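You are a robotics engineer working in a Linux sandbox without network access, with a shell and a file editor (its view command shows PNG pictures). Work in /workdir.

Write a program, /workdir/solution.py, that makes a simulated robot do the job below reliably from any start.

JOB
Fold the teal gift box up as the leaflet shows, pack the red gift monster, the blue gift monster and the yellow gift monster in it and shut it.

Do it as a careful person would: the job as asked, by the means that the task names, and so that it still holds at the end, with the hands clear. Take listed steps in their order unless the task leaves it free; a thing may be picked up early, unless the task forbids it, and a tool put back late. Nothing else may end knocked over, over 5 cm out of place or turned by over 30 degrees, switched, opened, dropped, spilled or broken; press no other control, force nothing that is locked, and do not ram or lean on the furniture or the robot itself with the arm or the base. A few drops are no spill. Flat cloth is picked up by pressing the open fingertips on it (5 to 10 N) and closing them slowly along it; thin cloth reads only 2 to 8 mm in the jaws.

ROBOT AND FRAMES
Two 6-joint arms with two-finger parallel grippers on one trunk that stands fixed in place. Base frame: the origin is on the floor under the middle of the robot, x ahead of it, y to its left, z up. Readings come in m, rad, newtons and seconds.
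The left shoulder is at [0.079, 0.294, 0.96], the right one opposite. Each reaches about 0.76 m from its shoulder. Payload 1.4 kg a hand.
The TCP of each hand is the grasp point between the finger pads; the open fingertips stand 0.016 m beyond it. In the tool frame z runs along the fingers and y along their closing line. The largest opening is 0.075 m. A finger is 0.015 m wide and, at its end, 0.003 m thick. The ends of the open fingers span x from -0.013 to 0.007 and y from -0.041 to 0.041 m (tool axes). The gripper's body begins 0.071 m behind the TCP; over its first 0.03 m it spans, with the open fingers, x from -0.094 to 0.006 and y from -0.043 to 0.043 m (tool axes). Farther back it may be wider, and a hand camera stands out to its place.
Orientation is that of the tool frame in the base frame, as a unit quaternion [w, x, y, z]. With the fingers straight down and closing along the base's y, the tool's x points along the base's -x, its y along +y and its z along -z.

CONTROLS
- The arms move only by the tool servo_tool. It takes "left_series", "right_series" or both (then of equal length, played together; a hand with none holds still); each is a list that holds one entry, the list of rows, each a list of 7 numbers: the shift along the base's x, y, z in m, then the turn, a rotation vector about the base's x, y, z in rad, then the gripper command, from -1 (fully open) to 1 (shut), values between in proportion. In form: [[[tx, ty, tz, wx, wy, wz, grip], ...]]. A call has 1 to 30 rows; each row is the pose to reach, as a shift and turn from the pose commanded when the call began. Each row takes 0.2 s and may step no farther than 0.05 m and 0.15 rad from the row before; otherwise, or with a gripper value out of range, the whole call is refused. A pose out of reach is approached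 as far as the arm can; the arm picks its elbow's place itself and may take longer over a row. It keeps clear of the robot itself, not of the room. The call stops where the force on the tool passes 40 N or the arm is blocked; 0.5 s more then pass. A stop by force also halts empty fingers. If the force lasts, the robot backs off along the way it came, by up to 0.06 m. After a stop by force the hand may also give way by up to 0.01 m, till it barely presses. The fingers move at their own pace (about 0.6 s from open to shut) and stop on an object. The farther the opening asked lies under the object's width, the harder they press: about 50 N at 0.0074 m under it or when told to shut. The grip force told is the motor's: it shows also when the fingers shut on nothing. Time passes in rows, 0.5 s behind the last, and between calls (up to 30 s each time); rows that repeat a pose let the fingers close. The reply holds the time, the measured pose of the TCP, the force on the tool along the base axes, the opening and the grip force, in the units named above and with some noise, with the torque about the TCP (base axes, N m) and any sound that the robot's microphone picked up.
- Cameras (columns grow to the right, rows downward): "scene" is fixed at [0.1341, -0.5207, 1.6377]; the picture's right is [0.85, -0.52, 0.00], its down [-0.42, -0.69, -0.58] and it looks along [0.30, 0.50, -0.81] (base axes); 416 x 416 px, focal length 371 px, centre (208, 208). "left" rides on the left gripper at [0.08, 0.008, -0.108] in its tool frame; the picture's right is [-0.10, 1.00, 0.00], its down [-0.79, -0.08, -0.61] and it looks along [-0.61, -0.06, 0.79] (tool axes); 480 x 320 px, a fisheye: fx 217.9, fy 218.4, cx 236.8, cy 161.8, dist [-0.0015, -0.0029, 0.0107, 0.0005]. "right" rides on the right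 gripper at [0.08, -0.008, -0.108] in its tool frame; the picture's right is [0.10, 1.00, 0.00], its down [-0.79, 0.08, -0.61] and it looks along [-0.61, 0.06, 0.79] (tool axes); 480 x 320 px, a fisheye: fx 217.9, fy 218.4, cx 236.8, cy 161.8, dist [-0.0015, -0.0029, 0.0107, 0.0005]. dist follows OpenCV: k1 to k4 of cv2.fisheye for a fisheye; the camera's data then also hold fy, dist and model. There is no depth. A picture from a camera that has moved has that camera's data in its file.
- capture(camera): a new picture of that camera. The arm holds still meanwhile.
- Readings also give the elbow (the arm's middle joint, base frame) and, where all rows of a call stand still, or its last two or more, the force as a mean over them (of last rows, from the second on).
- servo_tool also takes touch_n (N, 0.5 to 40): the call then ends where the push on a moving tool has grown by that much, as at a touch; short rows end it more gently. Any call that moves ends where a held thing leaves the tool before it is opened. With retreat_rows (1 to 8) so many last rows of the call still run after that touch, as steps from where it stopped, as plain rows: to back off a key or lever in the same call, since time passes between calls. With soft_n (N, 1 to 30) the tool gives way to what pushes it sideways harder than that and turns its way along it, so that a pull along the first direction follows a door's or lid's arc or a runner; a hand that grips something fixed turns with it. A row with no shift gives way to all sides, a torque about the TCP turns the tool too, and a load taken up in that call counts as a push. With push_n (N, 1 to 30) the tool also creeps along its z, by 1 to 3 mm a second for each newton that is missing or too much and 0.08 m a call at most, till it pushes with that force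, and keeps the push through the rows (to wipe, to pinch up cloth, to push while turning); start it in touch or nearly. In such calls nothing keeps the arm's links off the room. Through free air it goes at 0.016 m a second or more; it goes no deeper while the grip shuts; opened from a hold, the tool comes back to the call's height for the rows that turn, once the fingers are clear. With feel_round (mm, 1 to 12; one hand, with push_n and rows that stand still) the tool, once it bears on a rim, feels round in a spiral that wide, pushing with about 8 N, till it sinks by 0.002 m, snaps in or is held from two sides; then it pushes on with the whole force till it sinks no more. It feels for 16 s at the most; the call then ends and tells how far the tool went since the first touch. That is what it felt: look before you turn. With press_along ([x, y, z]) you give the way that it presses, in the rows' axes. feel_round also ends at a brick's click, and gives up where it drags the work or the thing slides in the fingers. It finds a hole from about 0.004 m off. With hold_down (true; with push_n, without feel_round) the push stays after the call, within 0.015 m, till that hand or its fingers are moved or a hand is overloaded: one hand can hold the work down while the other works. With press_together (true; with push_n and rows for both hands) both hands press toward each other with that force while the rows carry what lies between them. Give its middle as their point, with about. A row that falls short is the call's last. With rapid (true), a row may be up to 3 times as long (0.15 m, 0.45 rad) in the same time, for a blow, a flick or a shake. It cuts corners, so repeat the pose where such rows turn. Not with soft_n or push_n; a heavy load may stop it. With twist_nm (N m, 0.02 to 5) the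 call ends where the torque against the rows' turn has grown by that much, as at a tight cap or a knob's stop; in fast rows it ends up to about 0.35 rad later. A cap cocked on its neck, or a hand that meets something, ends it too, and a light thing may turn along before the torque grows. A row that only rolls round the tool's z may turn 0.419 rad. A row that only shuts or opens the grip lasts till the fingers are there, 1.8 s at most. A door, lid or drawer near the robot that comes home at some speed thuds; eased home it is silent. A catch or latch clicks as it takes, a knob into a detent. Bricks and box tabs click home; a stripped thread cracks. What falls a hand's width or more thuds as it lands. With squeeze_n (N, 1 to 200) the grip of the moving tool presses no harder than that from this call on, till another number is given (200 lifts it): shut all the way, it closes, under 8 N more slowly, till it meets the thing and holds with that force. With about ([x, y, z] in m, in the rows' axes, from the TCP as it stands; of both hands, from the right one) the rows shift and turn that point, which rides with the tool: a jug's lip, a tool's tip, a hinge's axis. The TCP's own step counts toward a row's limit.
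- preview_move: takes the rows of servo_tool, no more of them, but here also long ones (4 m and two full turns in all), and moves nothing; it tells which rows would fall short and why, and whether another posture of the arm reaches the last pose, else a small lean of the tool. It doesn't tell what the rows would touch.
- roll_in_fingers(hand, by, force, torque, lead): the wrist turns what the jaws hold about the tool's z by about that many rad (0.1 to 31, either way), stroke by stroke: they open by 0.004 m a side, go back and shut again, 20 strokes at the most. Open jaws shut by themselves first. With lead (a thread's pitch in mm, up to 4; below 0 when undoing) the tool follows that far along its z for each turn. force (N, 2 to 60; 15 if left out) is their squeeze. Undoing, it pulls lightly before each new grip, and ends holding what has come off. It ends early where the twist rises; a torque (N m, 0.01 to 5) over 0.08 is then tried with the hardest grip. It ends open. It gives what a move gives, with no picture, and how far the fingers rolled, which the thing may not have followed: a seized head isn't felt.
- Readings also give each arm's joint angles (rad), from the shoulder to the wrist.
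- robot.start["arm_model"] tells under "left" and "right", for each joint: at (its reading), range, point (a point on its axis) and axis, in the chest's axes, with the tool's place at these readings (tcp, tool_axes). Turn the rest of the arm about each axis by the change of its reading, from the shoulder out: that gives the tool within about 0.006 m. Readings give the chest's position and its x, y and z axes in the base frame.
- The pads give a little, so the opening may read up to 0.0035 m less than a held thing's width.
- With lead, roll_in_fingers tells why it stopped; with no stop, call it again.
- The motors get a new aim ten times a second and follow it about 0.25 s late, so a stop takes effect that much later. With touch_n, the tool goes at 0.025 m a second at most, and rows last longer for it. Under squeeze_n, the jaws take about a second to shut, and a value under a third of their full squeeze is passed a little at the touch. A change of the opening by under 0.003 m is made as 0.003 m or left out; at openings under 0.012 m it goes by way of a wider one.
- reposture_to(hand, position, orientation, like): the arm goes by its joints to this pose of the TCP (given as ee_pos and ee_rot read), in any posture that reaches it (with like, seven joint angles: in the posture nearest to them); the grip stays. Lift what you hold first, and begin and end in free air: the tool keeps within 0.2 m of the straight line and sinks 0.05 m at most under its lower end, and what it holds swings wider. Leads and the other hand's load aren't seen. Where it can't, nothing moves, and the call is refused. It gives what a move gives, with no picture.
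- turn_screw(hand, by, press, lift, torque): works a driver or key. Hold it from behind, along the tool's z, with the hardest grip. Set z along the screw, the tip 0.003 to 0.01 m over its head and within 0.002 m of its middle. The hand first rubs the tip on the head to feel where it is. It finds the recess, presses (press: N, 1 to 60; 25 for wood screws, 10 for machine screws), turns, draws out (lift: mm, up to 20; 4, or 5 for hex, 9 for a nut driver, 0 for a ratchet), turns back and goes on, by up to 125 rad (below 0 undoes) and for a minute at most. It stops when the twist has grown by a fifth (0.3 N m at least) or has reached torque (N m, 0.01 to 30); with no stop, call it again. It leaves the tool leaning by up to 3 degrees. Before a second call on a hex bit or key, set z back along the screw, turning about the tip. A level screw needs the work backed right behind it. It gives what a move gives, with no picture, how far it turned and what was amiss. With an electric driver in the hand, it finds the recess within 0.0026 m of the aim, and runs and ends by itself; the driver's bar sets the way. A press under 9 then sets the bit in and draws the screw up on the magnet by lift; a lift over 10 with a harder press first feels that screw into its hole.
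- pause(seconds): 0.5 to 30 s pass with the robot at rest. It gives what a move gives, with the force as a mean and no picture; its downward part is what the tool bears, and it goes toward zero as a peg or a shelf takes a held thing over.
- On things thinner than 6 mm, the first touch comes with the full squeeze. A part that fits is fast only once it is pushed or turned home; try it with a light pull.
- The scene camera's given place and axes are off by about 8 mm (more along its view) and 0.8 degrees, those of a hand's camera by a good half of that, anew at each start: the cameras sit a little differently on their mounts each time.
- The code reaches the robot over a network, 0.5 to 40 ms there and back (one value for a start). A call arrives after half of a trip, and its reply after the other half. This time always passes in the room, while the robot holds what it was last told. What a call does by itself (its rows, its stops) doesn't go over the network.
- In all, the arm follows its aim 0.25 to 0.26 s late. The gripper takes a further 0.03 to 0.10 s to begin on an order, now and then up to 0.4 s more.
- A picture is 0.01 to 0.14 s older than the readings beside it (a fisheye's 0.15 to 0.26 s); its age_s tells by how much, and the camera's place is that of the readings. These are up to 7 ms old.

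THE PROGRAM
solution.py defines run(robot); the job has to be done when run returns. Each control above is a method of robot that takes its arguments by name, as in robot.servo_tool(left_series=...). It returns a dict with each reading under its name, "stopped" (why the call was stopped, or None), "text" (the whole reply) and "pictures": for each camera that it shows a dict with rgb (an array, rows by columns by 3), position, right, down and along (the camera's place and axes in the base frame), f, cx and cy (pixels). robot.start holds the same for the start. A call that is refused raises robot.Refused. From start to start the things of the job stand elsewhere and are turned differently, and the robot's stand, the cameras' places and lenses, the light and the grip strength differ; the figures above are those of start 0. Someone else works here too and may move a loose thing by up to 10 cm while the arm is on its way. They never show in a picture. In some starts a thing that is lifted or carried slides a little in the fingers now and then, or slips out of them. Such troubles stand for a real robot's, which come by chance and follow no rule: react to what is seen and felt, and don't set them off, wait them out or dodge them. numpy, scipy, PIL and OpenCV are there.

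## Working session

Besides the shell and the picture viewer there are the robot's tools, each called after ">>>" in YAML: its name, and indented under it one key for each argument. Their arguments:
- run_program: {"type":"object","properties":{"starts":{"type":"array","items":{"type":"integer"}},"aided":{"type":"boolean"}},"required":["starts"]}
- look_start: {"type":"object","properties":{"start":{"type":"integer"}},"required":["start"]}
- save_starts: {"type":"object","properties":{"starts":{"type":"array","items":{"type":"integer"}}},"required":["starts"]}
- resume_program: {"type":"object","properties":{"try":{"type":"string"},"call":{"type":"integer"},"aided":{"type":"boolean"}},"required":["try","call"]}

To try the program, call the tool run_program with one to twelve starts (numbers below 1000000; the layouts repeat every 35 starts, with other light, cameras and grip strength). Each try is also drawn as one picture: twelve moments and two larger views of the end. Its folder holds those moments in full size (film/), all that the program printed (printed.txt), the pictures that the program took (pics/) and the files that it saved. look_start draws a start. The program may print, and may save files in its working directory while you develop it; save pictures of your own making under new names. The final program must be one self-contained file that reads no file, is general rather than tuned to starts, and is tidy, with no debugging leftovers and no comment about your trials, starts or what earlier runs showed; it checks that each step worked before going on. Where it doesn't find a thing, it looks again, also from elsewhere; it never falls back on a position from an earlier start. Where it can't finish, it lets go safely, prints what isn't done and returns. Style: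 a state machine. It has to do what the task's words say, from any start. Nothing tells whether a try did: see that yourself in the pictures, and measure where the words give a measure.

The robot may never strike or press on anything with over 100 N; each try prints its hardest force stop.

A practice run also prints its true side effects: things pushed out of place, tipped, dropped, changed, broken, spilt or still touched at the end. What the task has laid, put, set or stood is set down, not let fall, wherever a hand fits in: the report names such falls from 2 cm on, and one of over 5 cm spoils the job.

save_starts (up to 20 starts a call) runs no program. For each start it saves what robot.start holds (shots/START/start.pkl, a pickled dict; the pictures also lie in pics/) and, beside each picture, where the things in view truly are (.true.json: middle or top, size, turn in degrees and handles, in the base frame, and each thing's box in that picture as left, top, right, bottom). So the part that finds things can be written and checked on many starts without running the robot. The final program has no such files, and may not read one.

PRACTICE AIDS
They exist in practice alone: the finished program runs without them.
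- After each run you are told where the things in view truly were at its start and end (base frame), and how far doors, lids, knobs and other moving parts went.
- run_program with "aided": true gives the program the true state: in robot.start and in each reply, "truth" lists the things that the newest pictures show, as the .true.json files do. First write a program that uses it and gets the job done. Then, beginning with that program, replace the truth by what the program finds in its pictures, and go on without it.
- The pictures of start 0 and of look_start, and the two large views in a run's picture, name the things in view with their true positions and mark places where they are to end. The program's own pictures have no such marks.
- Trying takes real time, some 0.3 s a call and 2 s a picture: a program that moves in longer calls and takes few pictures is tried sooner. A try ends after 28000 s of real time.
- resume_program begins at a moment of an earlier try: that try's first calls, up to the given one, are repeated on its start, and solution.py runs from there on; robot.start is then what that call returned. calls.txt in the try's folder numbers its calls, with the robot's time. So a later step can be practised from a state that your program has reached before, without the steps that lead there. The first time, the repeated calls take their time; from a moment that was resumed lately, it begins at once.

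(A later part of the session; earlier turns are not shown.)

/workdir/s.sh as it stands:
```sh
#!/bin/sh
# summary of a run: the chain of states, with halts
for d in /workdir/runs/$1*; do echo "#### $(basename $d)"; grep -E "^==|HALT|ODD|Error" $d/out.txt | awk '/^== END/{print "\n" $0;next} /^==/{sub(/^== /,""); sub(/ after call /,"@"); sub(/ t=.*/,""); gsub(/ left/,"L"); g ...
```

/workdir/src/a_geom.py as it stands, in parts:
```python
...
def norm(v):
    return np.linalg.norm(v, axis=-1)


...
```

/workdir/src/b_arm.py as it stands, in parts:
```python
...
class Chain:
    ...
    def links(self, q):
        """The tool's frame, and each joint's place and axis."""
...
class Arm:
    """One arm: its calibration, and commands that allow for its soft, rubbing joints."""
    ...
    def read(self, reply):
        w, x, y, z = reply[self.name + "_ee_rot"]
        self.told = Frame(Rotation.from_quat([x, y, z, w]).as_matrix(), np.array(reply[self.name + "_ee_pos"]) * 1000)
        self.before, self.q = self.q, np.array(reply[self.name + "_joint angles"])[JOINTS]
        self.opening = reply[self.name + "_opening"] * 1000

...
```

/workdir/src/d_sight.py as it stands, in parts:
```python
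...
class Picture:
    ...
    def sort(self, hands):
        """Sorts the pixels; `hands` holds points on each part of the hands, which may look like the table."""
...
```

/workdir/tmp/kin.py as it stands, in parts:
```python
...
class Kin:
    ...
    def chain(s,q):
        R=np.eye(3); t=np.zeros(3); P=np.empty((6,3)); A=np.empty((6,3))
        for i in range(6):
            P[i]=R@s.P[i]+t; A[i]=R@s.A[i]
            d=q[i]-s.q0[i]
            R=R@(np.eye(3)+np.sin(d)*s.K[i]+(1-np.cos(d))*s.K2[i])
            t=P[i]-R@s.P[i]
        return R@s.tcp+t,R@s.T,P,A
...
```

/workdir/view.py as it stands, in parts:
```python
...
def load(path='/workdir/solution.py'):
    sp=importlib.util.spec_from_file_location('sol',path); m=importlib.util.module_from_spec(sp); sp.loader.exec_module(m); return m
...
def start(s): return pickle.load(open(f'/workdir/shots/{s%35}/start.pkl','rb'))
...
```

>>> run_program:
  starts: [4,22,7,18,26,29]
  aided: true

```text
start 4: the program ran to its end; ended at 366 s after 227 calls; force stops 2, the hardest at 40 N; side effects: none; picture: runs/081_start4/film.png
truly, at the start (base frame, m): teal gift box middle [0.492, 0.143, 0.741], turned 66.0 degrees; gift monster middle [0.477, -0.219, 0.76], turned 57.0 degrees; teal gift box inside top [0.49, 0.144, 0.743], turned 66.0 degrees; gift monster middle [0.409, -0.175, 0.759], turned 57.0 degrees; gift monster middle [0.342, -0.132, 0.76], turned 57.0 degrees; gift tray middle [0.41, -0.175, 0.745], turned 57.0 degrees; teal gift box left lid wing middle [0.271, 0.13, 0.741], turned to 0.0 degrees (shut 90.0, open 0.0); teal gift box left back ear middle [0.356, 0.08, 0.741], turned to 0.0 degrees (shut 90.0, open 0.0); teal gift box lid middle [0.317, 0.222, 0.741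], turned to 0.0 degrees (shut 90.0, open 0.0); teal gift box lid flap middle [0.236, 0.259, 0.741], turned to 0.0 degrees (shut 90.0, open 0.0); teal gift box back wall middle [0.402, 0.184, 0.741], turned to -0.0 degrees (shut 90.0, open 0.0); teal gift box left side middle [0.445, 0.04, 0.741], turned to 0.0 degrees (shut 90.0, open 0.0); teal gift box left front ear middle [0.536, -0.002, 0.741], turned to -0.0 degrees (shut 90.0, open 0.0); teal gift box right lid wing middle [0.356, 0.318, 0.741], turned to 0.0 degrees (shut 90.0, open 0.0); teal gift box right back ear middle [0.449, 0.287, 0.741], turned to 0.0 degrees (shut 90.0, open 0.0); orange jumper middle [0.613, -0.437, 0.769], its own corners (two of the hem, then the upper outer ends) [[0.719, -0.444, 0.744], [0.515, -0.508, 0.743], [0.559, -0.448, 0.743], [0.61, -0.386, 0.743]], the middle of its top edge [0.644, -0.492, 0.741], 17% lying open
truly, at the end (base frame, m): teal gift box middle [0.43, 0.136, 0.742], turned -83.0 degrees; gift monster middle [0.477, -0.219, 0.76], turned 57.0 degrees; teal gift box inside top [0.431, 0.137, 0.743], turned -83.0 degrees; gift monster middle [0.409, -0.175, 0.759], turned 57.0 degrees; gift monster middle [0.342, -0.132, 0.76], turned 57.0 degrees; teal gift box right front ear middle [0.369, 0.065, 0.769], turned to 93.1 degrees (shut 90.0, open 0.0); teal gift box inner wall middle [0.342, 0.125, 0.798], turned to 49.9 degrees (shut 90.0, open 0.0); teal gift box left front ear middle [0.351, 0.189, 0.768], turned to 89.0 degrees (shut 90.0, open 0.0); teal gift box left side middle [0.418, 0.227, 0.766], turned to 85.8 degrees (shut 90.0, open 0.0); teal gift box wall top middle [0.323, 0.123, 0.781], turned to 46.9 degrees (shut 90.0, open 0.0); teal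 gift box right side middle [0.441, 0.045, 0.766], turned to 83.1 degrees (shut 90.0, open 0.0); teal gift box front wall middle [0.339, 0.125, 0.759], turned to 46.5 degrees (shut 90.0, open 0.0); teal gift box left back ear middle [0.492, 0.208, 0.768], turned to 90.9 degrees (shut 90.0, open 0.0); teal gift box right back ear middle [0.507, 0.081, 0.769], turned to 91.6 degrees (shut 90.0, open 0.0); gift tray middle [0.41, -0.175, 0.745], turned 57.0 degrees; teal gift box back wall middle [0.528, 0.149, 0.742], turned to -0.0 degrees (shut 90.0, open 0.0)
truly, parts that move: teal gift box left lid wing turns from 90 (shut) to 0 (open) degrees: 0 at the start, 0 to 0.4 on the way, 0.4 at the end; teal gift box left back ear turns from 90 (shut) to 0 (open) degrees: 0 at the start, -76.5 to 172.1 on the way, 90.9 at the end; teal gift box lid turns from 90 (shut) to 0 (open) degrees: 0 at the start, -0.2 to 0.4 on the way, 0 at the end; teal gift box lid flap turns from 90 (shut) to 0 (open) degrees: 0 at the start, 0 to 0 on the way, 0 at the end; teal gift box back wall turns from 90 (shut) to 0 (open) degrees: -0 at the start, -2 to 3.4 on the way, -0 at the end; teal gift box left side turns from 90 (shut) to 0 (open) degrees: 0 at the start, -2.8 to 160.6 on the way, 85.8 at the end; teal gift box left front ear turns from 90 (shut) to 0 (open) degrees: -0 at the start, -76.6 to 172 on the way, 89 at the end; teal gift box right lid wing turns from 90 (shut) to 0 (open) degrees: 0 at the start, -0.7 to 1.5 on the way, 1.2 at the end

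start 22: the program ran to its end; ended at 384 s after 239 calls; force stops 0; side effects: none; picture: runs/081_start22/film.png
truly, at the start (base frame, m): teal gift box middle [0.342, 0.158, 0.741], turned 10.0 degrees; gift monster middle [0.281, -0.116, 0.76], turned -126.0 degrees; teal gift box inside top [0.342, 0.16, 0.743], turned 10.0 degrees; gift monster middle [0.347, -0.163, 0.759], turned -126.0 degrees; gift monster middle [0.413, -0.209, 0.76], turned -126.0 degrees; teal gift box front wall middle [0.36, 0.061, 0.741], turned to -0.0 degrees (shut 90.0, open 0.0); teal gift box left side middle [0.231, 0.138, 0.741], turned to 0.0 degrees (shut 90.0, open 0.0); teal gift box left front ear middle [0.249, 0.039, 0.741], turned to -0.0 degrees (shut 90.0, open 0.0); teal gift box wall top middle [0.365, 0.033, 0.741], turned to -0.0 degrees (shut 90.0, open 0.0); teal gift box inner wall middle [0.37, 0.007, 0.741], turned to -0.0 degrees (shut 90.0, open 0.0); teal gift box back wall middle [0.325, 0.255, 0.741], turned to -0.0 degrees (shut 90.0, open 0.0); teal gift box left back ear middle [0.213, 0.234, 0.741], turned to 0.0 degrees (shut 90.0, open 0.0); teal gift box right side middle [0.454, 0.178, 0.741], turned to 0.0 degrees (shut 90.0, open 0.0); teal gift box right front ear middle [0.472, 0.08, 0.741], turned to -0.0 degrees (shut 90.0, open 0.0); gift tray middle [0.347, -0.162, 0.745], turned -126.0 degrees; teal gift box right back ear middle [0.436, 0.275, 0.741], turned to 0.0 degrees (shut 90.0, open 0.0)
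truly, at the end (base frame, m): teal gift box middle [0.442, 0.132, 0.742], turned -86.0 degrees; gift monster middle [0.281, -0.116, 0.76], turned -126.0 degrees; teal gift box inside top [0.444, 0.132, 0.743], turned -86.0 degrees; gift monster middle [0.347, -0.163, 0.759], turned -126.0 degrees; gift monster middle [0.413, -0.209, 0.76], turned -126.0 degrees; teal gift box inner wall middle [0.345, 0.125, 0.809], turned to 24.4 degrees (shut 90.0, open 0.0); teal gift box right front ear middle [0.377, 0.065, 0.769], turned to 91.2 degrees (shut 90.0, open 0.0); teal gift box left front ear middle [0.369, 0.189, 0.768], turned to 93.4 degrees (shut 90.0, open 0.0); teal gift box left side middle [0.436, 0.223, 0.766], turned to 85.7 degrees (shut 90.0, open 0.0); teal gift box wall top middle [0.337, 0.124, 0.783], turned to 35.2 degrees (shut 90.0, open 0.0); teal gift box right side middle [0.449, 0.041, 0.766], turned to 84.1 degrees (shut 90.0, open 0.0); teal gift box front wall middle [0.353, 0.126, 0.76], turned to 50.1 degrees (shut 90.0, open 0.0); teal gift box left back ear middle [0.507, 0.2, 0.768], turned to 92.0 degrees (shut 90.0, open 0.0); gift tray middle [0.347, -0.162, 0.745], turned -126.0 degrees; teal gift box right back ear middle [0.517, 0.073, 0.769], turned to 91.2 degrees (shut 90.0, open 0.0); teal gift box back wall middle [0.541, 0.139, 0.742], turned to -0.0 degrees (shut 90.0, open 0.0)
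truly, parts that move: teal gift box front wall turns from 90 (shut) to 0 (open) degrees: -0 at the start, -0 to 90.8 on the way, 50.1 at the end; teal gift box left side turns from 90 (shut) to 0 (open) degrees: 0 at the start, -4.1 to 160.9 on the way, 85.7 at the end; teal gift box left front ear turns from 90 (shut) to 0 (open) degrees: -0 at the start, -77.6 to 172 on the way, 93.4 at the end; teal gift box wall top turns from 90 (shut) to 0 (open) degrees: -0 at the start, -0 to 98.3 on the way, 35.2 at the end; teal gift box inner wall turns from 90 (shut) to 0 (open) degrees: -0 at the start, -2.4 to 92.4 on the way, 24.4 at the end; teal gift box back wall turns from 90 (shut) to 0 (open) degrees: -0 at the start, -1.9 to 3.3 on the way, -0 at the end; teal gift box left back ear turns from 90 (shut) to 0 (open) degrees: 0 at the start, -77.5 to 172.1 on the way, 92 at the end; teal gift box right side turns from 90 (shut) to 0 (open) degrees: 0 at the start, -0.1 to 160.5 on the way, 84.1 at the end

start 7: the program ran to its end; ended at 323 s after 204 calls; force stops 0; side effects: none; picture: runs/081_start7/film.png
truly, at the start (base frame, m): teal gift box middle [0.507, 0.162, 0.741], turned 2.0 degrees; gift monster middle [0.514, -0.096, 0.76], turned 177.0 degrees; teal gift box inside top [0.507, 0.163, 0.743], turned 2.0 degrees; gift monster middle [0.509, -0.177, 0.759], turned 177.0 degrees; gift monster middle [0.505, -0.257, 0.76], turned 177.0 degrees; teal gift box left front ear middle [0.397, 0.058, 0.741], turned to -0.0 degrees (shut 90.0, open 0.0); teal gift box left side middle [0.393, 0.158, 0.741], turned to 0.0 degrees (shut 90.0, open 0.0); gift tray middle [0.51, -0.176, 0.745], turned 177.0 degrees; teal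 gift box left back ear middle [0.39, 0.256, 0.741], turned to 0.0 degrees (shut 90.0, open 0.0); teal gift box front wall middle [0.51, 0.063, 0.741], turned to -0.0 degrees (shut 90.0, open 0.0); teal gift box wall top middle [0.511, 0.035, 0.741], turned to -0.0 degrees (shut 90.0, open 0.0); teal gift box inner wall middle [0.512, 0.008, 0.741], turned to -0.0 degrees (shut 90.0, open 0.0); teal gift box back wall middle [0.503, 0.26, 0.741], turned to -0.0 degrees (shut 90.0, open 0.0); teal gift box left lid wing middle [0.397, 0.353, 0.741], turned to 0.0 degrees (shut 90.0, open 0.0); teal gift box right front ear middle [0.624, 0.066, 0.741], turned to -0.0 degrees (shut 90.0, open 0.0); teal gift box right side middle [0.62, 0.166, 0.741], turned to 0.0 degrees (shut 90.0, open 0.0)
truly, at the end (base frame, m): teal gift box middle [0.5, 0.131, 0.741], turned -85.0 degrees; gift monster middle [0.514, -0.096, 0.76], turned 177.0 degrees; teal gift box inside top [0.501, 0.131, 0.743], turned -85.0 degrees; gift monster middle [0.509, -0.177, 0.759], turned 177.0 degrees; gift monster middle [0.505, -0.257, 0.76], turned 177.0 degrees; teal gift box inner wall middle [0.401, 0.122, 0.809], turned to 31.6 degrees (shut 90.0, open 0.0); teal gift box right front ear middle [0.435, 0.062, 0.769], turned to 91.4 degrees (shut 90.0, open 0.0); teal gift box left front ear middle [0.423, 0.187, 0.769], turned to 88.5 degrees (shut 90.0, open 0.0); teal gift box left side middle [0.491, 0.223, 0.766], turned to 82.8 degrees (shut 90.0, open 0.0); teal gift box wall top middle [0.394, 0.121, 0.783], turned to 24.3 degrees (shut 90.0, open 0.0); teal gift box right side middle [0.508, 0.04, 0.766], turned to 84.0 degrees (shut 90.0, open 0.0); teal gift box front wall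 middle [0.41, 0.123, 0.761], turned to 51.3 degrees (shut 90.0, open 0.0); teal gift box left back ear middle [0.564, 0.202, 0.769], turned to 91.2 degrees (shut 90.0, open 0.0); teal gift box right back ear middle [0.575, 0.073, 0.769], turned to 91.7 degrees (shut 90.0, open 0.0); gift tray middle [0.51, -0.176, 0.745], turned 177.0 degrees; teal gift box back wall middle [0.598, 0.14, 0.742], turned to 0.0 degrees (shut 90.0, open 0.0)
truly, parts that move: teal gift box left front ear turns from 90 (shut) to 0 (open) degrees: -0 at the start, -75.1 to 172 on the way, 88.5 at the end; teal gift box left side turns from 90 (shut) to 0 (open) degrees: 0 at the start, -2.8 to 160.2 on the way, 82.8 at the end; teal gift box left back ear turns from 90 (shut) to 0 (open) degrees: 0 at the start, -75 to 172.1 on the way, 91.2 at the end; teal gift box front wall turns from 90 (shut) to 0 (open) degrees: -0 at the start, -0 to 91 on the way, 51.3 at the end; teal gift box wall top turns from 90 (shut) to 0 (open) degrees: -0 at the start, -0 to 81.4 on the way, 24.3 at the end; teal gift box inner wall turns from 90 (shut) to 0 (open) degrees: -0 at the start, -0 to 110 on the way, 31.6 at the end; teal gift box back wall turns from 90 (shut) to 0 (open) degrees: -0 at the start, -1.8 to 3.1 on the way, 0 at the end; teal gift box left lid wing turns from 90 (shut) to 0 (open) degrees: 0 at the start, 0 to 0.4 on the way, 0.4 at the end

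start 18: the program ran to its end; ended at 246 s after 167 calls; force stops 0; side effects: none; picture: runs/081_start18/film.png
truly, at the start (base frame, m): teal gift box middle [0.415, 0.254, 0.741], turned -105.0 degrees; gift monster middle [0.424, -0.103, 0.76], turned -51.0 degrees; teal gift box inside top [0.416, 0.253, 0.743], turned -105.0 degrees; gift monster middle [0.487, -0.052, 0.759], turned -51.0 degrees; gift monster middle [0.549, -0.002, 0.76], turned -51.0 degrees; teal gift box front wall middle [0.319, 0.279, 0.741], turned to -0.0 degrees (shut 90.0, open 0.0); teal gift box right front ear middle [0.289, 0.17, 0.741], turned to -0.0 degrees (shut 90.0, open 0.0); teal gift box wall top middle [0.292, 0.286, 0.741], turned to -0.0 degrees (shut 90.0, open 0.0); teal gift box inner wall middle [0.266, 0.293, 0.741], turned to 0.0 degrees (shut 90.0, open 0.0); teal gift box right side middle [0.385, 0.144, 0.741], turned to 0.0 degrees (shut 90.0, open 0.0); teal gift box left front ear middle [0.347, 0.389, 0.741], turned to -0.0 degrees (shut 90.0, open 0.0); teal gift box left side middle [0.444, 0.363, 0.741], turned to 0.0 degrees (shut 90.0, open 0.0); teal gift box back wall middle [0.51, 0.228, 0.741], turned to -0.0 degrees (shut 90.0, open 0.0); teal gift box right back ear middle [0.48, 0.119, 0.741], turned to 0.0 degrees (shut 90.0, open 0.0); teal gift box left back ear middle [0.539, 0.338, 0.741], turned to 0.0 degrees (shut 90.0, open 0.0); orange jumper middle [0.613, -0.337, 0.769], its own corners (two of the hem, then the upper outer ends) [[0.719, -0.344, 0.744], [0.515, -0.407, 0.743], [0.559, -0.348, 0.743], [0.61, -0.286, 0.743]], the middle of its top edge [0.644, -0.391, 0.741], 17% lying open
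truly, at the end (base frame, m): teal gift box middle [0.409, 0.175, 0.742], turned -70.0 degrees; gift monster middle [0.424, -0.103, 0.76], turned -51.0 degrees; teal gift box inside top [0.411, 0.175, 0.743], turned -70.0 degrees; gift monster middle [0.487, -0.052, 0.759], turned -51.0 degrees; gift monster middle [0.549, -0.002, 0.76], turned -51.0 degrees; teal gift box right front ear middle [0.365, 0.094, 0.767], turned to 93.2 degrees (shut 90.0, open 0.0); teal gift box right side middle [0.439, 0.09, 0.766], turned to 87.4 degrees (shut 90.0, open 0.0); teal gift box left side middle [0.378, 0.261, 0.766], turned to 84.1 degrees (shut 90.0, open 0.0); teal gift box left back ear middle [0.453, 0.259, 0.769], turned to 91.5 degrees (shut 90.0, open 0.0); teal gift box left front ear middle [0.318, 0.209, 0.769], turned to 84.5 degrees (shut 90.0, open 0.0); teal gift box front wall middle [0.316, 0.141, 0.742], turned to 0.4 degrees (shut 90.0, open 0.0); teal gift box wall top middle [0.29, 0.132, 0.742], turned to -0.2 degrees (shut 90.0, open 0.0); gift tray middle [0.486, -0.053, 0.745], turned -51.0 degrees; teal gift box right back ear middle [0.531, 0.125, 0.766], turned to 4.3 degrees (shut 90.0, open 0.0); teal gift box inner wall middle [0.264, 0.122, 0.742], turned to 0.0 degrees (shut 90.0, open 0.0); teal gift box back wall middle [0.502, 0.208, 0.742], turned to -0.4 degrees (shut 90.0, open 0.0)
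truly, parts that move: teal gift box front wall turns from 90 (shut) to 0 (open) degrees: -0 at the start, -0 to 1.2 on the way, 0.4 at the end; teal gift box right front ear turns from 90 (shut) to 0 (open) degrees: -0 at the start, -56.1 to 172 on the way, 93.2 at the end; teal gift box wall top turns from 90 (shut) to 0 (open) degrees: -0 at the start, -0.2 to -0 on the way, -0.2 at the end; teal gift box inner wall turns from 90 (shut) to 0 (open) degrees: 0 at the start, 0 to 0.1 on the way, 0 at the end; teal gift box right side turns from 90 (shut) to 0 (open) degrees: 0 at the start, -0.1 to 154.9 on the way, 87.4 at the end; teal gift box left front ear turns from 90 (shut) to 0 (open) degrees: -0 at the start, -76.3 to 172 on the way, 84.5 at the end; teal gift box left side turns from 90 (shut) to 0 (open) degrees: 0 at the start, -3.9 to 160.6 on the way, 84.1 at the end; teal gift box back wall turns from 90 (shut) to 0 (open) degrees: -0 at the start, -1.9 to 3.6 on the way, -0.4 at the end

start 26: the program ran to its end; ended at 360 s after 224 calls; force stops 0; side effects: none; picture: runs/081_start26/film.png
truly, at the start (base frame, m): teal gift box middle [0.387, 0.177, 0.741], turned 72.0 degrees; gift monster middle [0.319, -0.275, 0.76], turned 27.0 degrees; teal gift box inside top [0.386, 0.177, 0.743], turned 72.0 degrees; gift monster middle [0.283, -0.203, 0.759], turned 27.0 degrees; gift monster middle [0.246, -0.132, 0.76], turned 27.0 degrees; teal gift box left back ear middle [0.258, 0.1, 0.741], turned to 0.0 degrees (shut 90.0, open 0.0); teal gift box left side middle [0.351, 0.069, 0.741], turned to 0.0 degrees (shut 90.0, open 0.0); gift tray middle [0.283, -0.204, 0.745], turned 27.0 degrees; teal gift box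 left lid wing middle [0.169, 0.141, 0.741], turned to 0.0 degrees (shut 90.0, open 0.0); teal gift box back wall middle [0.294, 0.208, 0.741], turned to -0.0 degrees (shut 90.0, open 0.0); teal gift box left front ear middle [0.446, 0.037, 0.741], turned to -0.0 degrees (shut 90.0, open 0.0); teal gift box lid middle [0.205, 0.238, 0.741], turned to -0.0 degrees (shut 90.0, open 0.0); teal gift box front wall middle [0.481, 0.145, 0.741], turned to -0.0 degrees (shut 90.0, open 0.0); teal gift box wall top middle [0.507, 0.137, 0.741], turned to -0.0 degrees (shut 90.0, open 0.0); teal gift box lid flap middle [0.121, 0.266, 0.741], turned to -0.0 degrees (shut 90.0, open 0.0); teal gift box right back ear middle [0.33, 0.315, 0.741], turned to 0.0 degrees (shut 90.0, open 0.0)
truly, at the end (base frame, m): teal gift box middle [0.373, 0.103, 0.742], turned -39.0 degrees; gift monster middle [0.319, -0.275, 0.76], turned 27.0 degrees; teal gift box inside top [0.375, 0.104, 0.743], turned -39.0 degrees; gift monster middle [0.283, -0.203, 0.759], turned 27.0 degrees; gift monster middle [0.246, -0.132, 0.76], turned 27.0 degrees; teal gift box inner wall middle [0.277, -0.017, 0.748], turned to 1.0 degrees (shut 90.0, open 0.0); teal gift box wall top middle [0.294, 0.004, 0.745], turned to 0.9 degrees (shut 90.0, open 0.0); teal gift box right front ear middle [0.376, 0.01, 0.766], turned to 90.4 degrees (shut 90.0, open 0.0); teal gift box left front ear middle [0.284, 0.086, 0.766], turned to 92.7 degrees (shut 90.0, open 0.0); teal gift box front wall middle [0.311, 0.026, 0.743], turned to 4.3 degrees (shut 90.0, open 0.0); teal gift box left back ear middle [0.37, 0.196, 0.766], turned to 91.5 degrees (shut 90.0, open 0.0); teal gift box left side middle [0.304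, 0.158, 0.766], turned to 90.5 degrees (shut 90.0, open 0.0); teal gift box left lid wing middle [0.416, 0.319, 0.742], turned to 0.6 degrees (shut 90.0, open 0.0); teal gift box right side middle [0.443, 0.047, 0.766], turned to 89.5 degrees (shut 90.0, open 0.0); teal gift box back wall middle [0.435, 0.18, 0.742], turned to -0.1 degrees (shut 90.0, open 0.0); gift tray middle [0.283, -0.204, 0.745], turned 27.0 degrees
truly, parts that move: teal gift box left back ear turns from 90 (shut) to 0 (open) degrees: 0 at the start, -78.9 to 172.1 on the way, 91.5 at the end; teal gift box left side turns from 90 (shut) to 0 (open) degrees: 0 at the start, -2.8 to 161.1 on the way, 90.5 at the end; teal gift box left lid wing turns from 90 (shut) to 0 (open) degrees: 0 at the start, 0 to 0.7 on the way, 0.6 at the end; teal gift box back wall turns from 90 (shut) to 0 (open) degrees: -0 at the start, -1.8 to 3.1 on the way, -0.1 at the end; teal gift box left front ear turns from 90 (shut) to 0 (open) degrees: -0 at the start, -78.8 to 172 on the way, 92.7 at the end; teal gift box lid turns from 90 (shut) to 0 (open) degrees: -0 at the start, -0.3 to 0.5 on the way, 0.1 at the end; teal gift box front wall turns from 90 (shut) to 0 (open) degrees: -0 at the start, -0 to 20.9 on the way, 4.3 at the end; teal gift box wall top turns from 90 (shut) to 0 (open) degrees: -0 at the start, -0 to 3.1 on the way, 0.9 at the end

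start 29: the program ran to its end; ended at 430 s after 274 calls; force stops 0; side effects: none; picture: runs/081_start29/film.png
truly, at the start (base frame, m): teal gift box middle [0.501, 0.128, 0.741], turned -51.0 degrees; gift monster middle [0.503, -0.131, 0.76], turned 170.0 degrees; teal gift box inside top [0.503, 0.129, 0.743], turned -51.0 degrees; gift monster middle [0.489, -0.211, 0.759], turned 170.0 degrees; gift monster middle [0.476, -0.29, 0.76], turned 170.0 degrees; teal gift box left front ear middle [0.352, 0.154, 0.741], turned to -0.0 degrees (shut 90.0, open 0.0); teal gift box inner wall middle [0.381, 0.032, 0.741], turned to 0.0 degrees (shut 90.0, open 0.0); teal gift box wall top middle [0.403, 0.049, 0.741], turned to -0.0 degrees (shut 90.0, open 0.0); teal gift box front wall middle [0.424, 0.066, 0.741], turned to -0.0 degrees (shut 90.0, open 0.0); gift tray middle [0.489, -0.21, 0.745], turned 170.0 degrees; teal gift box left side middle [0.43, 0.217, 0.741], turned to 0.0 degrees (shut 90.0, open 0.0); teal gift box right front ear middle [0.495, -0.023, 0.741], turned to -0.0 degrees (shut 90.0, open 0.0); teal gift box left back ear middle [0.507, 0.278, 0.741], turned to 0.0 degrees (shut 90.0, open 0.0); teal gift box right side middle [0.573, 0.04, 0.741], turned to 0.0 degrees (shut 90.0, open 0.0); teal gift box back wall middle [0.578, 0.19, 0.741], turned to -0.0 degrees (shut 90.0, open 0.0); teal gift box right back ear middle [0.649, 0.101, 0.741], turned to 0.0 degrees (shut 90.0, open 0.0)
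truly, at the end (base frame, m): teal gift box middle [0.397, 0.055, 0.741], turned -1.0 degrees; gift monster middle [0.503, -0.131, 0.76], turned 170.0 degrees; teal gift box inside top [0.397, 0.057, 0.743], turned -1.0 degrees; gift monster middle [0.489, -0.211, 0.759], turned 170.0 degrees; gift monster middle [0.476, -0.29, 0.76], turned 170.0 degrees; teal gift box lid flap middle [0.4, 0.31, 0.843], turned to 0.2 degrees (shut 90.0, open 0.0); teal gift box left lid wing middle [0.316, 0.227, 0.817], turned to 94.6 degrees (shut 90.0, open 0.0); teal gift box lid middle [0.399, 0.232, 0.799], turned to -0.3 degrees (shut 90.0, open 0.0); teal gift box wall top middle [0.396, -0.016, 0.791], turned to 82.2 degrees (shut 90.0, open 0.0); teal gift box right lid wing middle [0.482, 0.224, 0.817], turned to 94.6 degrees (shut 90.0, open 0.0); teal gift box inner wall middle [0.396, -0.012, 0.767], turned to 96.8 degrees (shut 90.0, open 0.0); teal gift box front wall middle [0.395, -0.019, 0.766], turned to 89.5 degrees (shut 90.0, open 0.0); teal gift box left side middle [0.308, 0.056, 0.766], turned to 90.5 degrees (shut 90.0, open 0.0); teal gift box left back ear middle [0.336, 0.127, 0.766], turned to 89.2 degrees (shut 90.0, open 0.0); teal gift box back wall middle [0.398, 0.15, 0.754], turned to 29.6 degrees (shut 90.0, open 0.0); teal gift box right back ear middle [0.458, 0.125, 0.765], turned to 90.3 degrees (shut 90.0, open 0.0)
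truly, parts that move: teal gift box left front ear turns from 90 (shut) to 0 (open) degrees: -0 at the start, -78.8 to 172 on the way, 89.6 at the end; teal gift box inner wall turns from 90 (shut) to 0 (open) degrees: 0 at the start, 0 to 108.4 on the way, 96.8 at the end; teal gift box wall top turns from 90 (shut) to 0 (open) degrees: -0 at the start, -0 to 94 on the way, 82.2 at the end; teal gift box front wall turns from 90 (shut) to 0 (open) degrees: -0 at the start, -0 to 90.9 on the way, 89.5 at the end; teal gift box left side turns from 90 (shut) to 0 (open) degrees: 0 at the start, -2.8 to 161.2 on the way, 90.5 at the end; teal gift box right front ear turns from 90 (shut) to 0 (open) degrees: -0 at the start, -39.1 to 172 on the way, 89.6 at the end; teal gift box left back ear turns from 90 (shut) to 0 (open) degrees: 0 at the start, -78.9 to 172.1 on the way, 89.2 at the end; teal gift box right side turns from 90 (shut) to 0 (open) degrees: 0 at the start, -0.1 to 149.9 on the way, 91.5 at the end
```

```bash
cd /workdir; ./s.sh 081; tail -12 runs/081_start29/out.txt | cut -c1-200
```

```text
#### 081_start18
survey@0 push@19 push@28 study@37 raise_sides@49 press_sideL@72 press_sideR@84 fold_earLf@99 fold_earLb@111 fold_earRf@123 fold_earRb@135 fold_earRb@148 [HALT 151 the box is not as it was] drag@158 fold_earRb@167 
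== END ('fold_ear', 'right', 'back') after call 167 t=246.2 real=508 cpu=25 box [409 175 742] -70 t0 LS=84 LFE=84 LBE=92 RS=87 RFE=93 RBE=4
#### 081_start22
survey@0 push@19 push@28 push@37 push@46 push@55 push@64 study@73 raise_sides@88 press_sideL@111 press_sideR@124 fold_earLf@138 fold_earLb@150 fold_earRf@162 fold_earRb@178 drag@190 tip_forward@199 front_wall@207 front_wall@224 front_wall@239 
== END ('front_wall',) after call 239 t=384.0 real=751 cpu=33 box [442 132 742] -86 t0 FW=50 WT=35 IW=24 LS=86 LFE=93 LBE=92 RS=84 RFE=91 RBE=91
#### 081_start26
survey@0 push@19 push@28 push@37 push@46 push@55 push@64 study@73 raise_sides@88 press_sideL@111 press_sideR@126 fold_earLf@140 fold_earLb@155 fold_earRf@167 fold_earRb@179 drag@191 tip_forward@200 [ODD 204 {'left hand out of reach, approached as far as the arm can': 'row 11 (row 11: the ] [HALT 204 the move was cut short (left hand out of reach, approached as far as the arm can)] tip_forward@212 [ODD 216 {'left hand out of reach, approached as far as the arm can': 'row 11 (row 11: the ] [HALT 216 the move was cut short (left hand out of reach, approached as far as the arm can)] [ODD 217 {'right hand out of reach, approached as far as the arm can': 'row 1 (row 1: the a] [ODD 218 {'left hand out of reach, approached as far as the arm can': 'row 1 (row 1: the ar] [ODD 219 {'left hand out of reach, approached as far as the arm can': 'row 2 (row 2: the ar] tip_forward@224 
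== END ('tip_forward',) after call 224 t=360.1 real=694 cpu=50 box [373 103 742] -39 t0 FW=4 LS=90 LFE=93 LBE=92 RS=90 RFE=90 RBE=91?
#### 081_start29
survey@0 push@19 push@28 study@37 raise_sides@49 press_sideL@72 press_sideR@87 fold_earLf@102 fold_earLb@118 fold_earRf@130 fold_earRb@142 tip_forward@154 front_wall@162 seat@180 [ODD 184 {'heard': 'click, click'}] drag@188 raise_wingL@197 press_wingL@209 raise_wingR@220 press_wingR@232 drag@243 back_wall@253 lid_flap@262 [ODD 263 {'left hand out of reach, approached as far as the arm can': "row 6 (row 6: the ar] [HALT 263 the move was cut short (left hand out of reach, approached as far as the arm can)] lid_flap@268 [ODD 269 {'left hand out of reach, approached as far as the arm can': "row 6 (row 6: the ar] [HALT 269 the move was cut short (left hand out of reach, approached as far as the arm can)] lid_flap@274 
== END ('lid_flap',) after call 274 t=429.7 real=825 cpu=28 box [397  55 741] -1 t0 FW=90 WT=82 IW=97 BW=30? LS=90 LFE=90 LBE=89 LLW=95 RS=92? RFE=90 RBE=90? RLW=95
#### 081_start4
survey@0 push@19 push@28 push@37 push@46 [ODD 51 stopped in row 21 (left hand): the force on the tool passed its limit at 40 N (the ] [HALT 51 the move was cut short (stopped in row 21 (left hand): the force on the tool passe] study@59 raise_sides@74 press_sideL@97 press_sideR@110 fold_earLf@124 fold_earLb@136 drag@148 fold_earRf@157 fold_earRb@171 tip_forward@183 front_wall@191 front_wall@209 [ODD 219 stopped in row 4 (left hand): the force on the tool passed its limit at 40 N (the ] [HALT 219 the move was cut short (stopped in row 4 (left hand): the force on the tool passe] front_wall@227 
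== END ('front_wall',) after call 227 t=365.8 real=680 cpu=32 box [430 136 742] -83 t0 FW=46 WT=47 IW=50 LS=86 LFE=89 LBE=91 RS=83 RFE=93 RBE=92
#### 081_start7
survey@0 push@19 push@28 study@37 raise_sides@52 press_sideL@75 press_sideR@89 fold_earLf@102 fold_earLb@114 fold_earRf@126 fold_earRb@138 drag@150 tip_forward@159 front_wall@167 front_wall@185 [ODD 194 stopped in row 4 (left hand): the held thing left the tool; the commanded pose is ] [ODD 195 stopped in row 3 (left hand): the held thing left the tool; the commanded pose is ] front_wall@204 
== END ('front_wall',) after call 204 t=323.4 real=653 cpu=25 box [500 131 741] -85 t0 FW=51 WT=24 IW=32 LS=83 LFE=88 LBE=91 RS=84 RFE=91 RBE=92
258 rolled: L tip(6 98 147) err(6 -0 3) F(-2 2 -3) g8.7 | box [402 148 815] -1 t82 FW=90 WT=83 IW=97 BW=82 LS=90 LFE=90 LBE=89 LLW=95? RS=92 RFE=90 RBE=90 RLW=95?
262 LOOK [ 2.6 -1.4  0.2] 106524 83 LS:95/90 LBE:95/89 RLW:100/95 | box [397  55 741] -1 t0 FW=90 WT=82 IW=97 BW=30? LS=90 LFE=90 LBE=89 LLW=95 RS=92? RFE=90 RBE=90? RLW=95
== lid_flap after call 262 t=418.6
   ODD 263 {'left hand out of reach, approached as far as the arm can': "row 6 (row 6: the arm would meet the robot's body; short by 0.004 m and 0.017 rad)"}
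   HALT 263 the move was cut short (left hand out of reach, approached as far as the arm can)
268 LOOK [ 2.6 -2.1  0.2] 107207 110 LS:95/90 LBE:95/89 RLW:100/95 | box [397  55 741] -1 t0 FW=90 WT=82 IW=97 BW=30? LS=90 LFE=90 LBE=89 LLW=95 RS=92? RFE=90 RBE=90? RLW=95
== lid_flap after call 268 t=424.1
   ODD 269 {'left hand out of reach, approached as far as the arm can': "row 6 (row 6: the arm would meet the robot's body; short by 0.006 m and 0.017 rad)"}
   HALT 269 the move was cut short (left hand out of reach, approached as far as the arm can)
274 LOOK [ 2.6 -1.7  0.2] 107415 62 LS:95/90 LBE:95/89 RLW:100/95 | box [397  55 741] -1 t0 FW=90 WT=82 IW=97 BW=30? LS=90 LFE=90 LBE=89 LLW=95 RS=92? RFE=90 RBE=90? RLW=95
== lid_flap after call 274 t=429.7
== END ('lid_flap',) after call 274 t=429.7 real=825 cpu=28 box [397  55 741] -1 t0 FW=90 WT=82 IW=97 BW=30? LS=90 LFE=90 LBE=89 LLW=95 RS=92? RFE=90 RBE=90? RLW=95
```

```bash
cd /workdir; for s in 4 7 22 29; do echo "#### $s"; awk '/^== /{n=0} /^== front_wall/{n=1} n==1' runs/081_start$s/out.txt | grep -vE "first|second|upright|READY" | cut -c1-230 | sed -e 's/ LS=.*//' -e 's/R tip.*|/|/' -e 's/box \[.*t0//' -e 's/ L[SFB]E*:.*|/|/'; done
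```

```text
#### 4
== front_wall after call 191 t=302.1
195 ready: L tip(-13 -143 22) err(-3 -3 -0) F(0 1 -1) g75.0 |  FW=19
199 up: L tip(-8 -74 68) err(2 2 -2) F(-0 2 -4) g75.0 |  FW=91 WT=61 IW=13
200 level: L tip(-9 -75 42) err(1 -3 -4) F(-1 -0 -4) g75.0 |  FW=91 WT=98 IW=17
201 over: L tip(-11 -81 26) err(-1 1 -3) F(-0 -2 -5) g65.7 |  FW=91 WT=98 IW=47
203 pinched 3: L tip(-8 -70 8) err(2 1 3) F(-0 1 -3) g8.4 |  FW=90 WT=70 IW=110
204 eased: L tip(-7 -69 8) err(3 1 3) F(-0 0 -2) g15.6 |  FW=90 WT=70 IW=109
209 LOOK [ 5.9 -9.5 -1.3] 90667 0 WT:12/52 IW:102/63|  FW=52 WT=52 IW=63
== front_wall after call 209 t=339.2
213 ready: L tip(-17 -88 42) err(-3 -2 -3) F(0 -1 4) g75.0 |  FW=51 WT=52 IW=63
214 propped: L tip(-18 -48 50) err(-5 7 3) F(1 4 4) g45.0 |  FW=91 WT=51 IW=60
215 level: L tip(-22 -77 34) err(-12 -4 -5) F(1 -1 -4) g74.4 |  FW=52 WT=51 IW=60
216 over: L tip(-26 -100 18) err(-15 -17 -11) F(1 -1 -2) g64.8 |  FW=34 WT=56 IW=68
218 pinched 3: L tip(-22 -89 17) err(-11 -17 12) F(2 3 -11) g27.9 |  FW=46 WT=46 IW=41
   ODD 219 stopped in row 4 (left hand): the force on the tool passed its limit at 40 N (the readings are from after the stop); the commanded pose is now the mea
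   HALT 219 the move was cut short (stopped in row 4 (left hand): the force on the tool passed its limit at 40 N (the readings are from after the stop); the commanded pose is now the measured one)
227 LOOK [ 7.6 -8.9 -1.5] 92614 0 WT:13/47 IW:85/50|  FW=46 WT=47 IW=50
== front_wall after call 227 t=365.8
#### 7
== front_wall after call 167 t=254.6
171 ready: L tip(-12 -144 18) err(-2 -3 -2) F(-0 0 1) g75.1 |  FW=16
175 up: L tip(-8 -73 68) err(2 2 -2) F(-0 2 -3) g72.8 |  FW=91 WT=57 IW=14
176 level: L tip(-7 -72 47) err(3 -1 1) F(-0 0 -7) g72.8 |  FW=91 WT=76 IW=29
177 over: L tip(-9 -86 22) err(1 -4 -8) F(-1 -2 -3) g65.0 |  FW=88 WT=81 IW=75
179 pinched 3: L tip(-7 -69 8) err(2 1 3) F(-0 0 -1) g8.4 |  FW=90 WT=70 IW=110
180 eased: L tip(-7 -67 8) err(3 3 3) F(-1 -1 1) g14.8 |  FW=89 WT=70 IW=104
185 LOOK [-11.4  -1.3   0.1] 88084 165|  FW=51 WT=43 IW=60
== front_wall after call 185 t=293.0
189 ready: L tip(-16 -89 41) err(-2 -3 -3) F(0 0 1) g74.8 |  FW=50 WT=43 IW=60
190 propped: L tip(-17 -48 49) err(-4 7 2) F(1 4 2) g45.2 |  FW=90 WT=42 IW=60
191 level: L tip(-22 -80 28) err(-12 -8 -11) F(0 -1 -1) g74.8 |  FW=52 WT=43 IW=60
192 over: L tip(-27 -103 17) err(-16 -20 -12) F(1 -1 -2) g65.0 |  FW=42 WT=41 IW=59
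   ODD 194 stopped in row 4 (left hand): the held thing left the tool; the commanded pose is now the measured one
   ODD 195 stopped in row 3 (left hand): the held thing left the tool; the commanded pose is now the measured one
196 pinched 3: L tip(-20 -71 31) err(-9 -1 26) F(4 3 -13) g4.3 |  FW=84 WT=4 IW=7
197 eased: L tip(-17 -74 27) err(-7 -3 23) F(3 2 -10) g16.2 |  FW=74 WT=15 IW=22
204 LOOK [-10.2  -1.2   0.1] 85659 1212 WT:13/24 IW:42/32|  FW=51 WT=24 IW=32
== front_wall after call 204 t=323.4
#### 22
== front_wall after call 207 t=325.6
211 ready: L tip(-13 -141 18) err(-3 -1 -3) F(-0 -0 2) g75.0 |  FW=14
215 up: L tip(-9 -73 66) err(1 2 -4) F(-0 2 -1) g74.7 |  FW=91 WT=65 IW=12
216 level: L tip(-9 -75 41) err(1 -4 -5) F(-1 -0 -3) g75.0 |  FW=91 WT=98 IW=23
217 over: L tip(-11 -79 25) err(-1 3 -5) F(-0 -3 -2) g65.4 |  FW=91 WT=98 IW=49
224 LOOK [15.8 -0.1  0.2] 91888 36 WT:46/54 IW:37/29|  FW=51 WT=54 IW=29
== front_wall after call 224 t=358.4
228 ready: L tip(-18 -89 40) err(-4 -3 -4) F(-0 -1 3) g72.5 |  FW=48 WT=54 IW=30
229 propped: L tip(-17 -52 47) err(-5 3 0) F(0 3 5) g49.0 |  FW=70 WT=19 IW=92
230 level: L tip(-23 -75 32) err(-12 -3 -7) F(1 -1 -1) g75.0 |  FW=51 WT=34 IW=49
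231 over: L tip(-28 -100 17) err(-17 -17 -12) F(1 -1 0) g65.1 |  FW=36 WT=40 IW=49
233 pinched 3: L tip(-18 -62 37) err(-7 8 33) F(4 1 -18) g3.7 |  FW=84 WT=7 IW=-2
234 eased: L tip(-15 -73 25) err(-5 -2 20) F(2 1 -10) g15.5 |  FW=65 WT=26 IW=16
239 LOOK [16.7 -0.4  0.2] 89839 157 WT:41/35 IW:16/24|  FW=50 WT=35 IW=24
== front_wall after call 239 t=384.0
#### 29
== front_wall after call 162 t=239.4
166 ready: L tip(-13 -142 19) err(-3 -2 -2) F(0 -0 1) g74.9 |  FW=18
170 up: L tip(-9 -72 67) err(1 2 -3) F(-0 1 -1) g74.9 |  FW=91 WT=60 IW=13
171 level: L tip(-9 -72 46) err(1 -1 0) F(-0 -1 -5) g74.9 |  FW=91 WT=82 IW=26
172 over: L tip(-11 -84 23) err(-1 -2 -7) F(-1 -3 0) g65.0 |  FW=88 WT=94 IW=60
174 pinched 3: L tip(-5 -67 8) err(4 3 3) F(-0 -0 -1) g8.7 |  FW=90 WT=72 IW=108
175 eased: L tip(-6 -67 8) err(4 4 3) F(-0 -0 -1) g14.8 |  FW=90 WT=73 IW=105
180 LOOK [ 3.8 -2.1 -0.3] 82502 0 WT:80/74 IW:100/105|  FW=90 WT=74 IW=105
```

```bash
cd /workdir; awk '/^== /{n=0} /^== (fold_ear right back|drag)/{n=1} n==1' runs/081_start18/out.txt | cut -c1-230 | sed -e 's/ LS=.*RS/ RS/' -e 's/L tip.*|/|/' ; for s in 4 22 26; do echo "## $s"; awk '/^== /{n=0} /^== push/{n=1} n==1' runs/081_start$s/out.txt | grep -E "down|pushed|ODD" | cut -c1-190 | sed -e 's/err.*|/|/'; done; python3 - <<'E'
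import pickle
for run,ns in (('081_start26',(204,216,217,218,219)),('081_start29',(263,269)),('081_start4',(51,))):
    log={e['n']:e for e in pickle.load(open(f'/workdir/runs/{run}/log.pkl','rb'))}
    for n in ns:
        r=log[n]['r']; print(run,n,[v for k,v in r.items() if ' hand' in k],r['stopped'] and r['stopped'][:60],r['left_ee_pos'],r['left_joint angles'],r['left_elbow'])
E
```

```text
== fold_ear right back after call 135 t=202.6
138 READY [ 18.8 -17.8  -2.4] 50970 686  | 
139 beside: R tip(151 106 15) err(-2 -6 -16) F(0 -0 1) g29.7 | box [443 172 741] -65 t0 RS=87 RFE=93 RBE=-32
140 begun: R tip(75 102 25) err(-8 -9 -1) F(-1 1 -0) g55.7 | box [443 172 741] -65 t0 RS=88 RFE=93 RBE=4
141 swept: R tip(86 55 22) err(-4 -10 -6) F(0 0 -0) g57.0 | box [443 172 741] -65 t0 RS=88 RFE=93 RBE=4
142 pinched: R tip(108 43 23) err(3 -9 -11) F(0 -1 3) g2.3 | box [443 171 741] -65 t0 RS=64 RFE=93 RBE=4
148 LOOK [  4.2 -25.2  -0.9] 87968 1545 FW:50/0 WT:10/-0 LS:89/83 LBE:50/92 RS:99/88 RBE:11/4 | box [444 171 741] -65 t0 RS=88 RFE=93 RBE=4
148 MON r[224, -140] b[216, -51] y[199, 24] [] | [240, -134, 20] [220, -55, 19] [201, 22, 20]
== fold_ear right back after call 148 t=220.9
151 READY [  7.1 -27.1  -1.5] 50547 5079 FW:50/0 WT:10/-0 LS:89/83 LFE:92/84 LBE:50/92 RS:99/88 RBE:11/4 RLW:-5/1 | 
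   HALT 151 the box is not as it was
158 LOOK [ 18.5 -17.1  -2.2] 135636 128 WT:7/-0 LS:88/83 LFE:92/84 RBE:9/4 | box [444 170 741] -65 t0 RS=88 RFE=93 RBE=4
== drag after call 158 t=230.6
161 READY [ 20.2 -18.5  -2.2] 49577 463 WT:7/-0 LS:88/83 LFE:92/84 RBE:9/4 | 
162 taken (-1, 0, 0, 1) -> [428. 160. -73.]: | box [444 172 741] -64 t0 RS=87 RFE=93 RBE=4
163 dragged: | box [409 175 744] -70 t1 RS=87 RFE=93 RBE=4
167 LOOK [ 18.9 -15.4  -2.5] 102361 185 WT:6/-0 LS:88/84 LFE:92/84 | box [409 175 742] -70 t0 RS=87 RFE=93 RBE=4
== fold_ear right back after call 167 t=246.2
## 4
 23 down [-104  135    0] [131.  13. -60.] -> [543. 259.   5.] goal [413. 130. -83.]: L tip(-126 149 5) | box [492 143 741] 66 t0 
 24 pushed: L tip(199 169 3) | box [548 293 742] 15 t0 
 32 down [104 135   0] [-110. -121.  -34.] -> [476. 142. -20.] goal [413. 130. -83.]: L tip(118 144 5) | box [544 293 742] 16 t0 
 33 pushed: L tip(47 -70 6) | box [468 154 741] -20 t0 
 41 down [144 -30   0] [-74.   9. -14.] -> [409. 178. -35.] goal [413. 130. -83.]: L tip(157 -32 6) | box [468 154 742] -20 t0 
 42 pushed: L tip(62 -52 6) | box [408 188 742] -32 t0 
 50 down [-86 263   0] [ 35. -38. -50.] -> [417. 137. -84.] goal [413. 130. -83.]: L tip(-104 273 4) | box [402 192 742] -33 t0 
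   ODD 51 stopped in row 21 (left hand): the force on the tool passed its limit at 40 N (the readings are from after the stop); the commanded pose is now the me
## 22
 23 down [ -92 -135    0] [ 64. 147.  -5.] -> [390. 310.   5.] goal [428. 130. -83.]: R tip(-110 -153 5) | box [342 158 741] 10 t0 
 24 pushed: R tip(-75 -58 5) | box [356 222 741] 8 t0 
 32 down [-104  135    0] [ 68. -11. -19.] -> [452. 259. -12.] goal [428. 130. -83.]: L tip(-129 143 7) | box [370 263 742] 7 t0 
 33 pushed: L tip(21 159 7) | box [437 268 741] -14 t0 
 41 down [ 45 307   0] [-18. -85. -11.] -> [415. 190. -25.] goal [428. 130. -83.]: L tip(36 323 11) | box [438 267 742] -14 t0 
 42 pushed: L tip(83 219 10) | box [407 200 741] -23 t0 
 50 down [-86 263   0] [ 36. -43. -56.] -> [433. 140. -79.] goal [428. 130. -83.]: L tip(-103 273 7) | box [404 195 742] -23 t0 
 51 pushed: L tip(210 176 14) | box [437 129 741] -63 t0 
 59 down [104 135   0] [-43.  -4.  12.] -> [430. 158. -52.] goal [428. 130. -83.]: L tip(125 144 10) | box [437 129 742] -63 t0 
 60 pushed: L tip(25 155 9) | box [425 158 742] -49 t0 
 68 down [-86 263   0] [ 26. -21. -32.] -> [441. 124. -81.] goal [428. 130. -83.]: L tip(-109 267 8) | box [425 158 742] -49 t0 
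 69 pushed: L tip(101 252 14) | box [439 120 742] -71 t0 
## 26
 23 down [104 135   0] [-152. -142.  -43.] -> [470.  -9.  29.] goal [368. 130. -93.]: L tip(123 146 6) | box [387 177 741] 72 t0 
 24 pushed: L tip(19 -117 5) | box [437   5 742] 16 t0 
 32 down [ -92 -135    0] [  8. 140. -35.] -> [398. 139. -17.] goal [368. 130. -93.]: R tip(-112 -151 2) | box [435   5 742] 17 t0 
 33 pushed: R tip(-142 76 5) | box [419 139 742] -14 t0 
 41 down [  92 -135    0] [-103.   35.  -38.] -> [325. 196. -51.] goal [368. 130. -93.]: R tip(102 -153 3) | box [419 139 742] -14 t0 
 42 pushed: R tip(-109 -120 5) | box [337 214 741] -47 t0 
 50 down [-86 263   0] [ 25. -35. -26.] -> [325. 176. -72.] goal [368. 130. -93.]: L tip(-104 274 4) | box [337 214 742] -47 t0 
 51 pushed: L tip(43 245 5) | box [330 174 742] -66 t0 
 59 down [-86 263   0] [ 8. -4. -8.] -> [326. 168. -74.] goal [368. 130. -93.]: L tip(-105 274 3) | box [329 172 741] -67 t0 
 60 pushed: L tip(-63 263 5) | box [327 166 742] -69 t0 
 68 down [-104  135    0] [ 48.  21. -23.] -> [359. 132. -92.] goal [368. 130. -93.]: L tip(-124 142 4) | box [327 166 742] -69 t0 
 69 pushed: L tip(-3 187 5) | box [359 137 742] -92 t0 
081_start26 204 ['row 11 (row 11: the arm would meet the other arm; short by 0.008 m and 0.052 rad)'] None [0.38, 0.192, 0.8316] [0.557, 0.469, 0.0, 1.925, 0.649, 1.99, -0.239] [0.1781, 0.2259, 1.1951]
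081_start26 216 ['row 11 (row 11: the arm would meet the other arm; short by 0.004 m and 0.017 rad)'] None [0.3625, 0.1778, 0.8333] [0.625, 0.473, 0.0, 1.922, 0.703, 2.025, -0.119] [0.1739, 0.218, 1.195]
081_start26 217 ['row 1 (row 1: the arm would meet the other arm; short by 0.006 m and 0.035 rad)'] None [0.3631, 0.179, 0.8351] [0.634, 0.473, 0.0, 1.922, 0.705, 2.058, -0.096] [0.1731, 0.217, 1.1951]
081_start26 218 ['row 1 (row 1: the arm would meet the other arm; short by 0.032 m and 0.035 rad)'] None [0.3625, 0.1771, 0.8385] [0.639, 0.463, 0.0, 1.922, 0.71, 2.059, -0.093] [0.171, 0.2179, 1.196]
081_start26 219 ['row 2 (row 2: the arm would meet the other arm; short by 0.034 m and 0.017 rad)'] None [0.3573, 0.1738, 0.8661] [0.654, 0.41, 0.0, 1.876, 0.822, 2.058, -0.079] [0.159, 0.2242, 1.202]
081_start29 263 ["row 6 (row 6: the arm would meet the robot's body; short by 0.004 m and 0.017 rad)"] None [0.2703, 0.2386, 0.9418] [-0.183, -0.602, 0.0, 2.562, 0.614, 0.993, 0.222] [-0.0681, 0.276, 1.1771]
081_start29 269 ["row 6 (row 6: the arm would meet the robot's body; short by 0.006 m and 0.017 rad)"] None [0.2712, 0.2343, 0.9431] [-0.164, -0.616, 0.0, 2.571, 0.595, 0.993, 0.23] [-0.0711, 0.278, 1.1751]
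081_start4 51 ['the force on the tool passed its limit at 40 N (the readings are from after the stop); the commanded pose is now the measured one'] stopped in row 21 (left hand): the force on the tool passed  [0.647, 0.2842, 0.7511] [0.031, 1.103, 0.0, 1.143, 0.279, 1.592, 0.014] [0.3162, 0.2919, 1.079]
```

```bash
cd /workdir; cat > tmp/x.py <<'E'
import sys,pickle,numpy as np
sys.path.insert(0,'/workdir'); from view import *
log={e['n']:e for e in pickle.load(open('/workdir/runs/081_start29/log.pkl','rb'))}
a=S.Arm('left',start(29)); a.read(log[263]['r']); t,P,_=a.chain.links(a.q); print(P.round())
pts=t([(80, 0, -115), (0, 0, 0), (-20, 35, -90), (-20, -35, -90), (-44, 0, -170)]); print(pts.round(), S.norm(pts-P[1]).round())
import glob
best=[]
for d in glob.glob('/workdir/runs/07[89]*/log.pkl')+glob.glob('/workdir/runs/081*/log.pkl'):
    for e in pickle.load(open(d,'rb')):
        if e['call']=='servo_tool':
            for nm in 'left','right':
                a=S.Arm(nm,start(29)) if a.name!=nm else a
                a.read(e['r']); c=a.told((80,0,-115)); best.append((S.norm(c-a.chain.points[1]).round(),d[14:25],e['n'],e['tag'],c.round()))
best.sort(key=lambda b:b[0]); [print(b) for b in best[:10]]
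E
python3 tmp/x.py
```

```text
[[  60.  300.  919.]
 [  80.  303.  960.]
 [ -67.  276. 1178.]
 [ 178.  322. 1140.]
 [ 250.  335. 1099.]
 [ 236.  313. 1053.]]
[[ 141.  263.  989.]
 [ 270.  238.  942.]
 [ 237.  315.  994.]
 [ 240.  257. 1034.]
 [ 215.  331. 1080.]] [ 79. 202. 161. 182. 183.]
(np.float64(75.0), '081_start29', 263, 'lid_flap', array([141., 263., 989.]))
(np.float64(75.0), '081_start29', 269, 'lid_flap', array([141., 261., 988.]))
(np.float64(99.0), '081_start26', 141, 'fold_ear left front', array([167., 325., 941.]))
(np.float64(102.0), '079_start22', 9, 'survey', array([142., 212., 945.]))
(np.float64(102.0), '078_start22', 9, 'survey', array([143., 212., 945.]))
(np.float64(102.0), '081_start22', 9, 'survey', array([142., 212., 944.]))
(np.float64(109.0), '079_start26', 9, 'survey', array([142., 203., 945.]))
(np.float64(110.0), '079_start22', 113, 'fold_ear left front', array([186., 292., 947.]))
(np.float64(110.0), '081_start26', 9, 'survey', array([142., 202., 944.]))
(np.float64(115.0), '078_start4/', 130, 'fold_ear left front', array([190., 273., 946.]))
```

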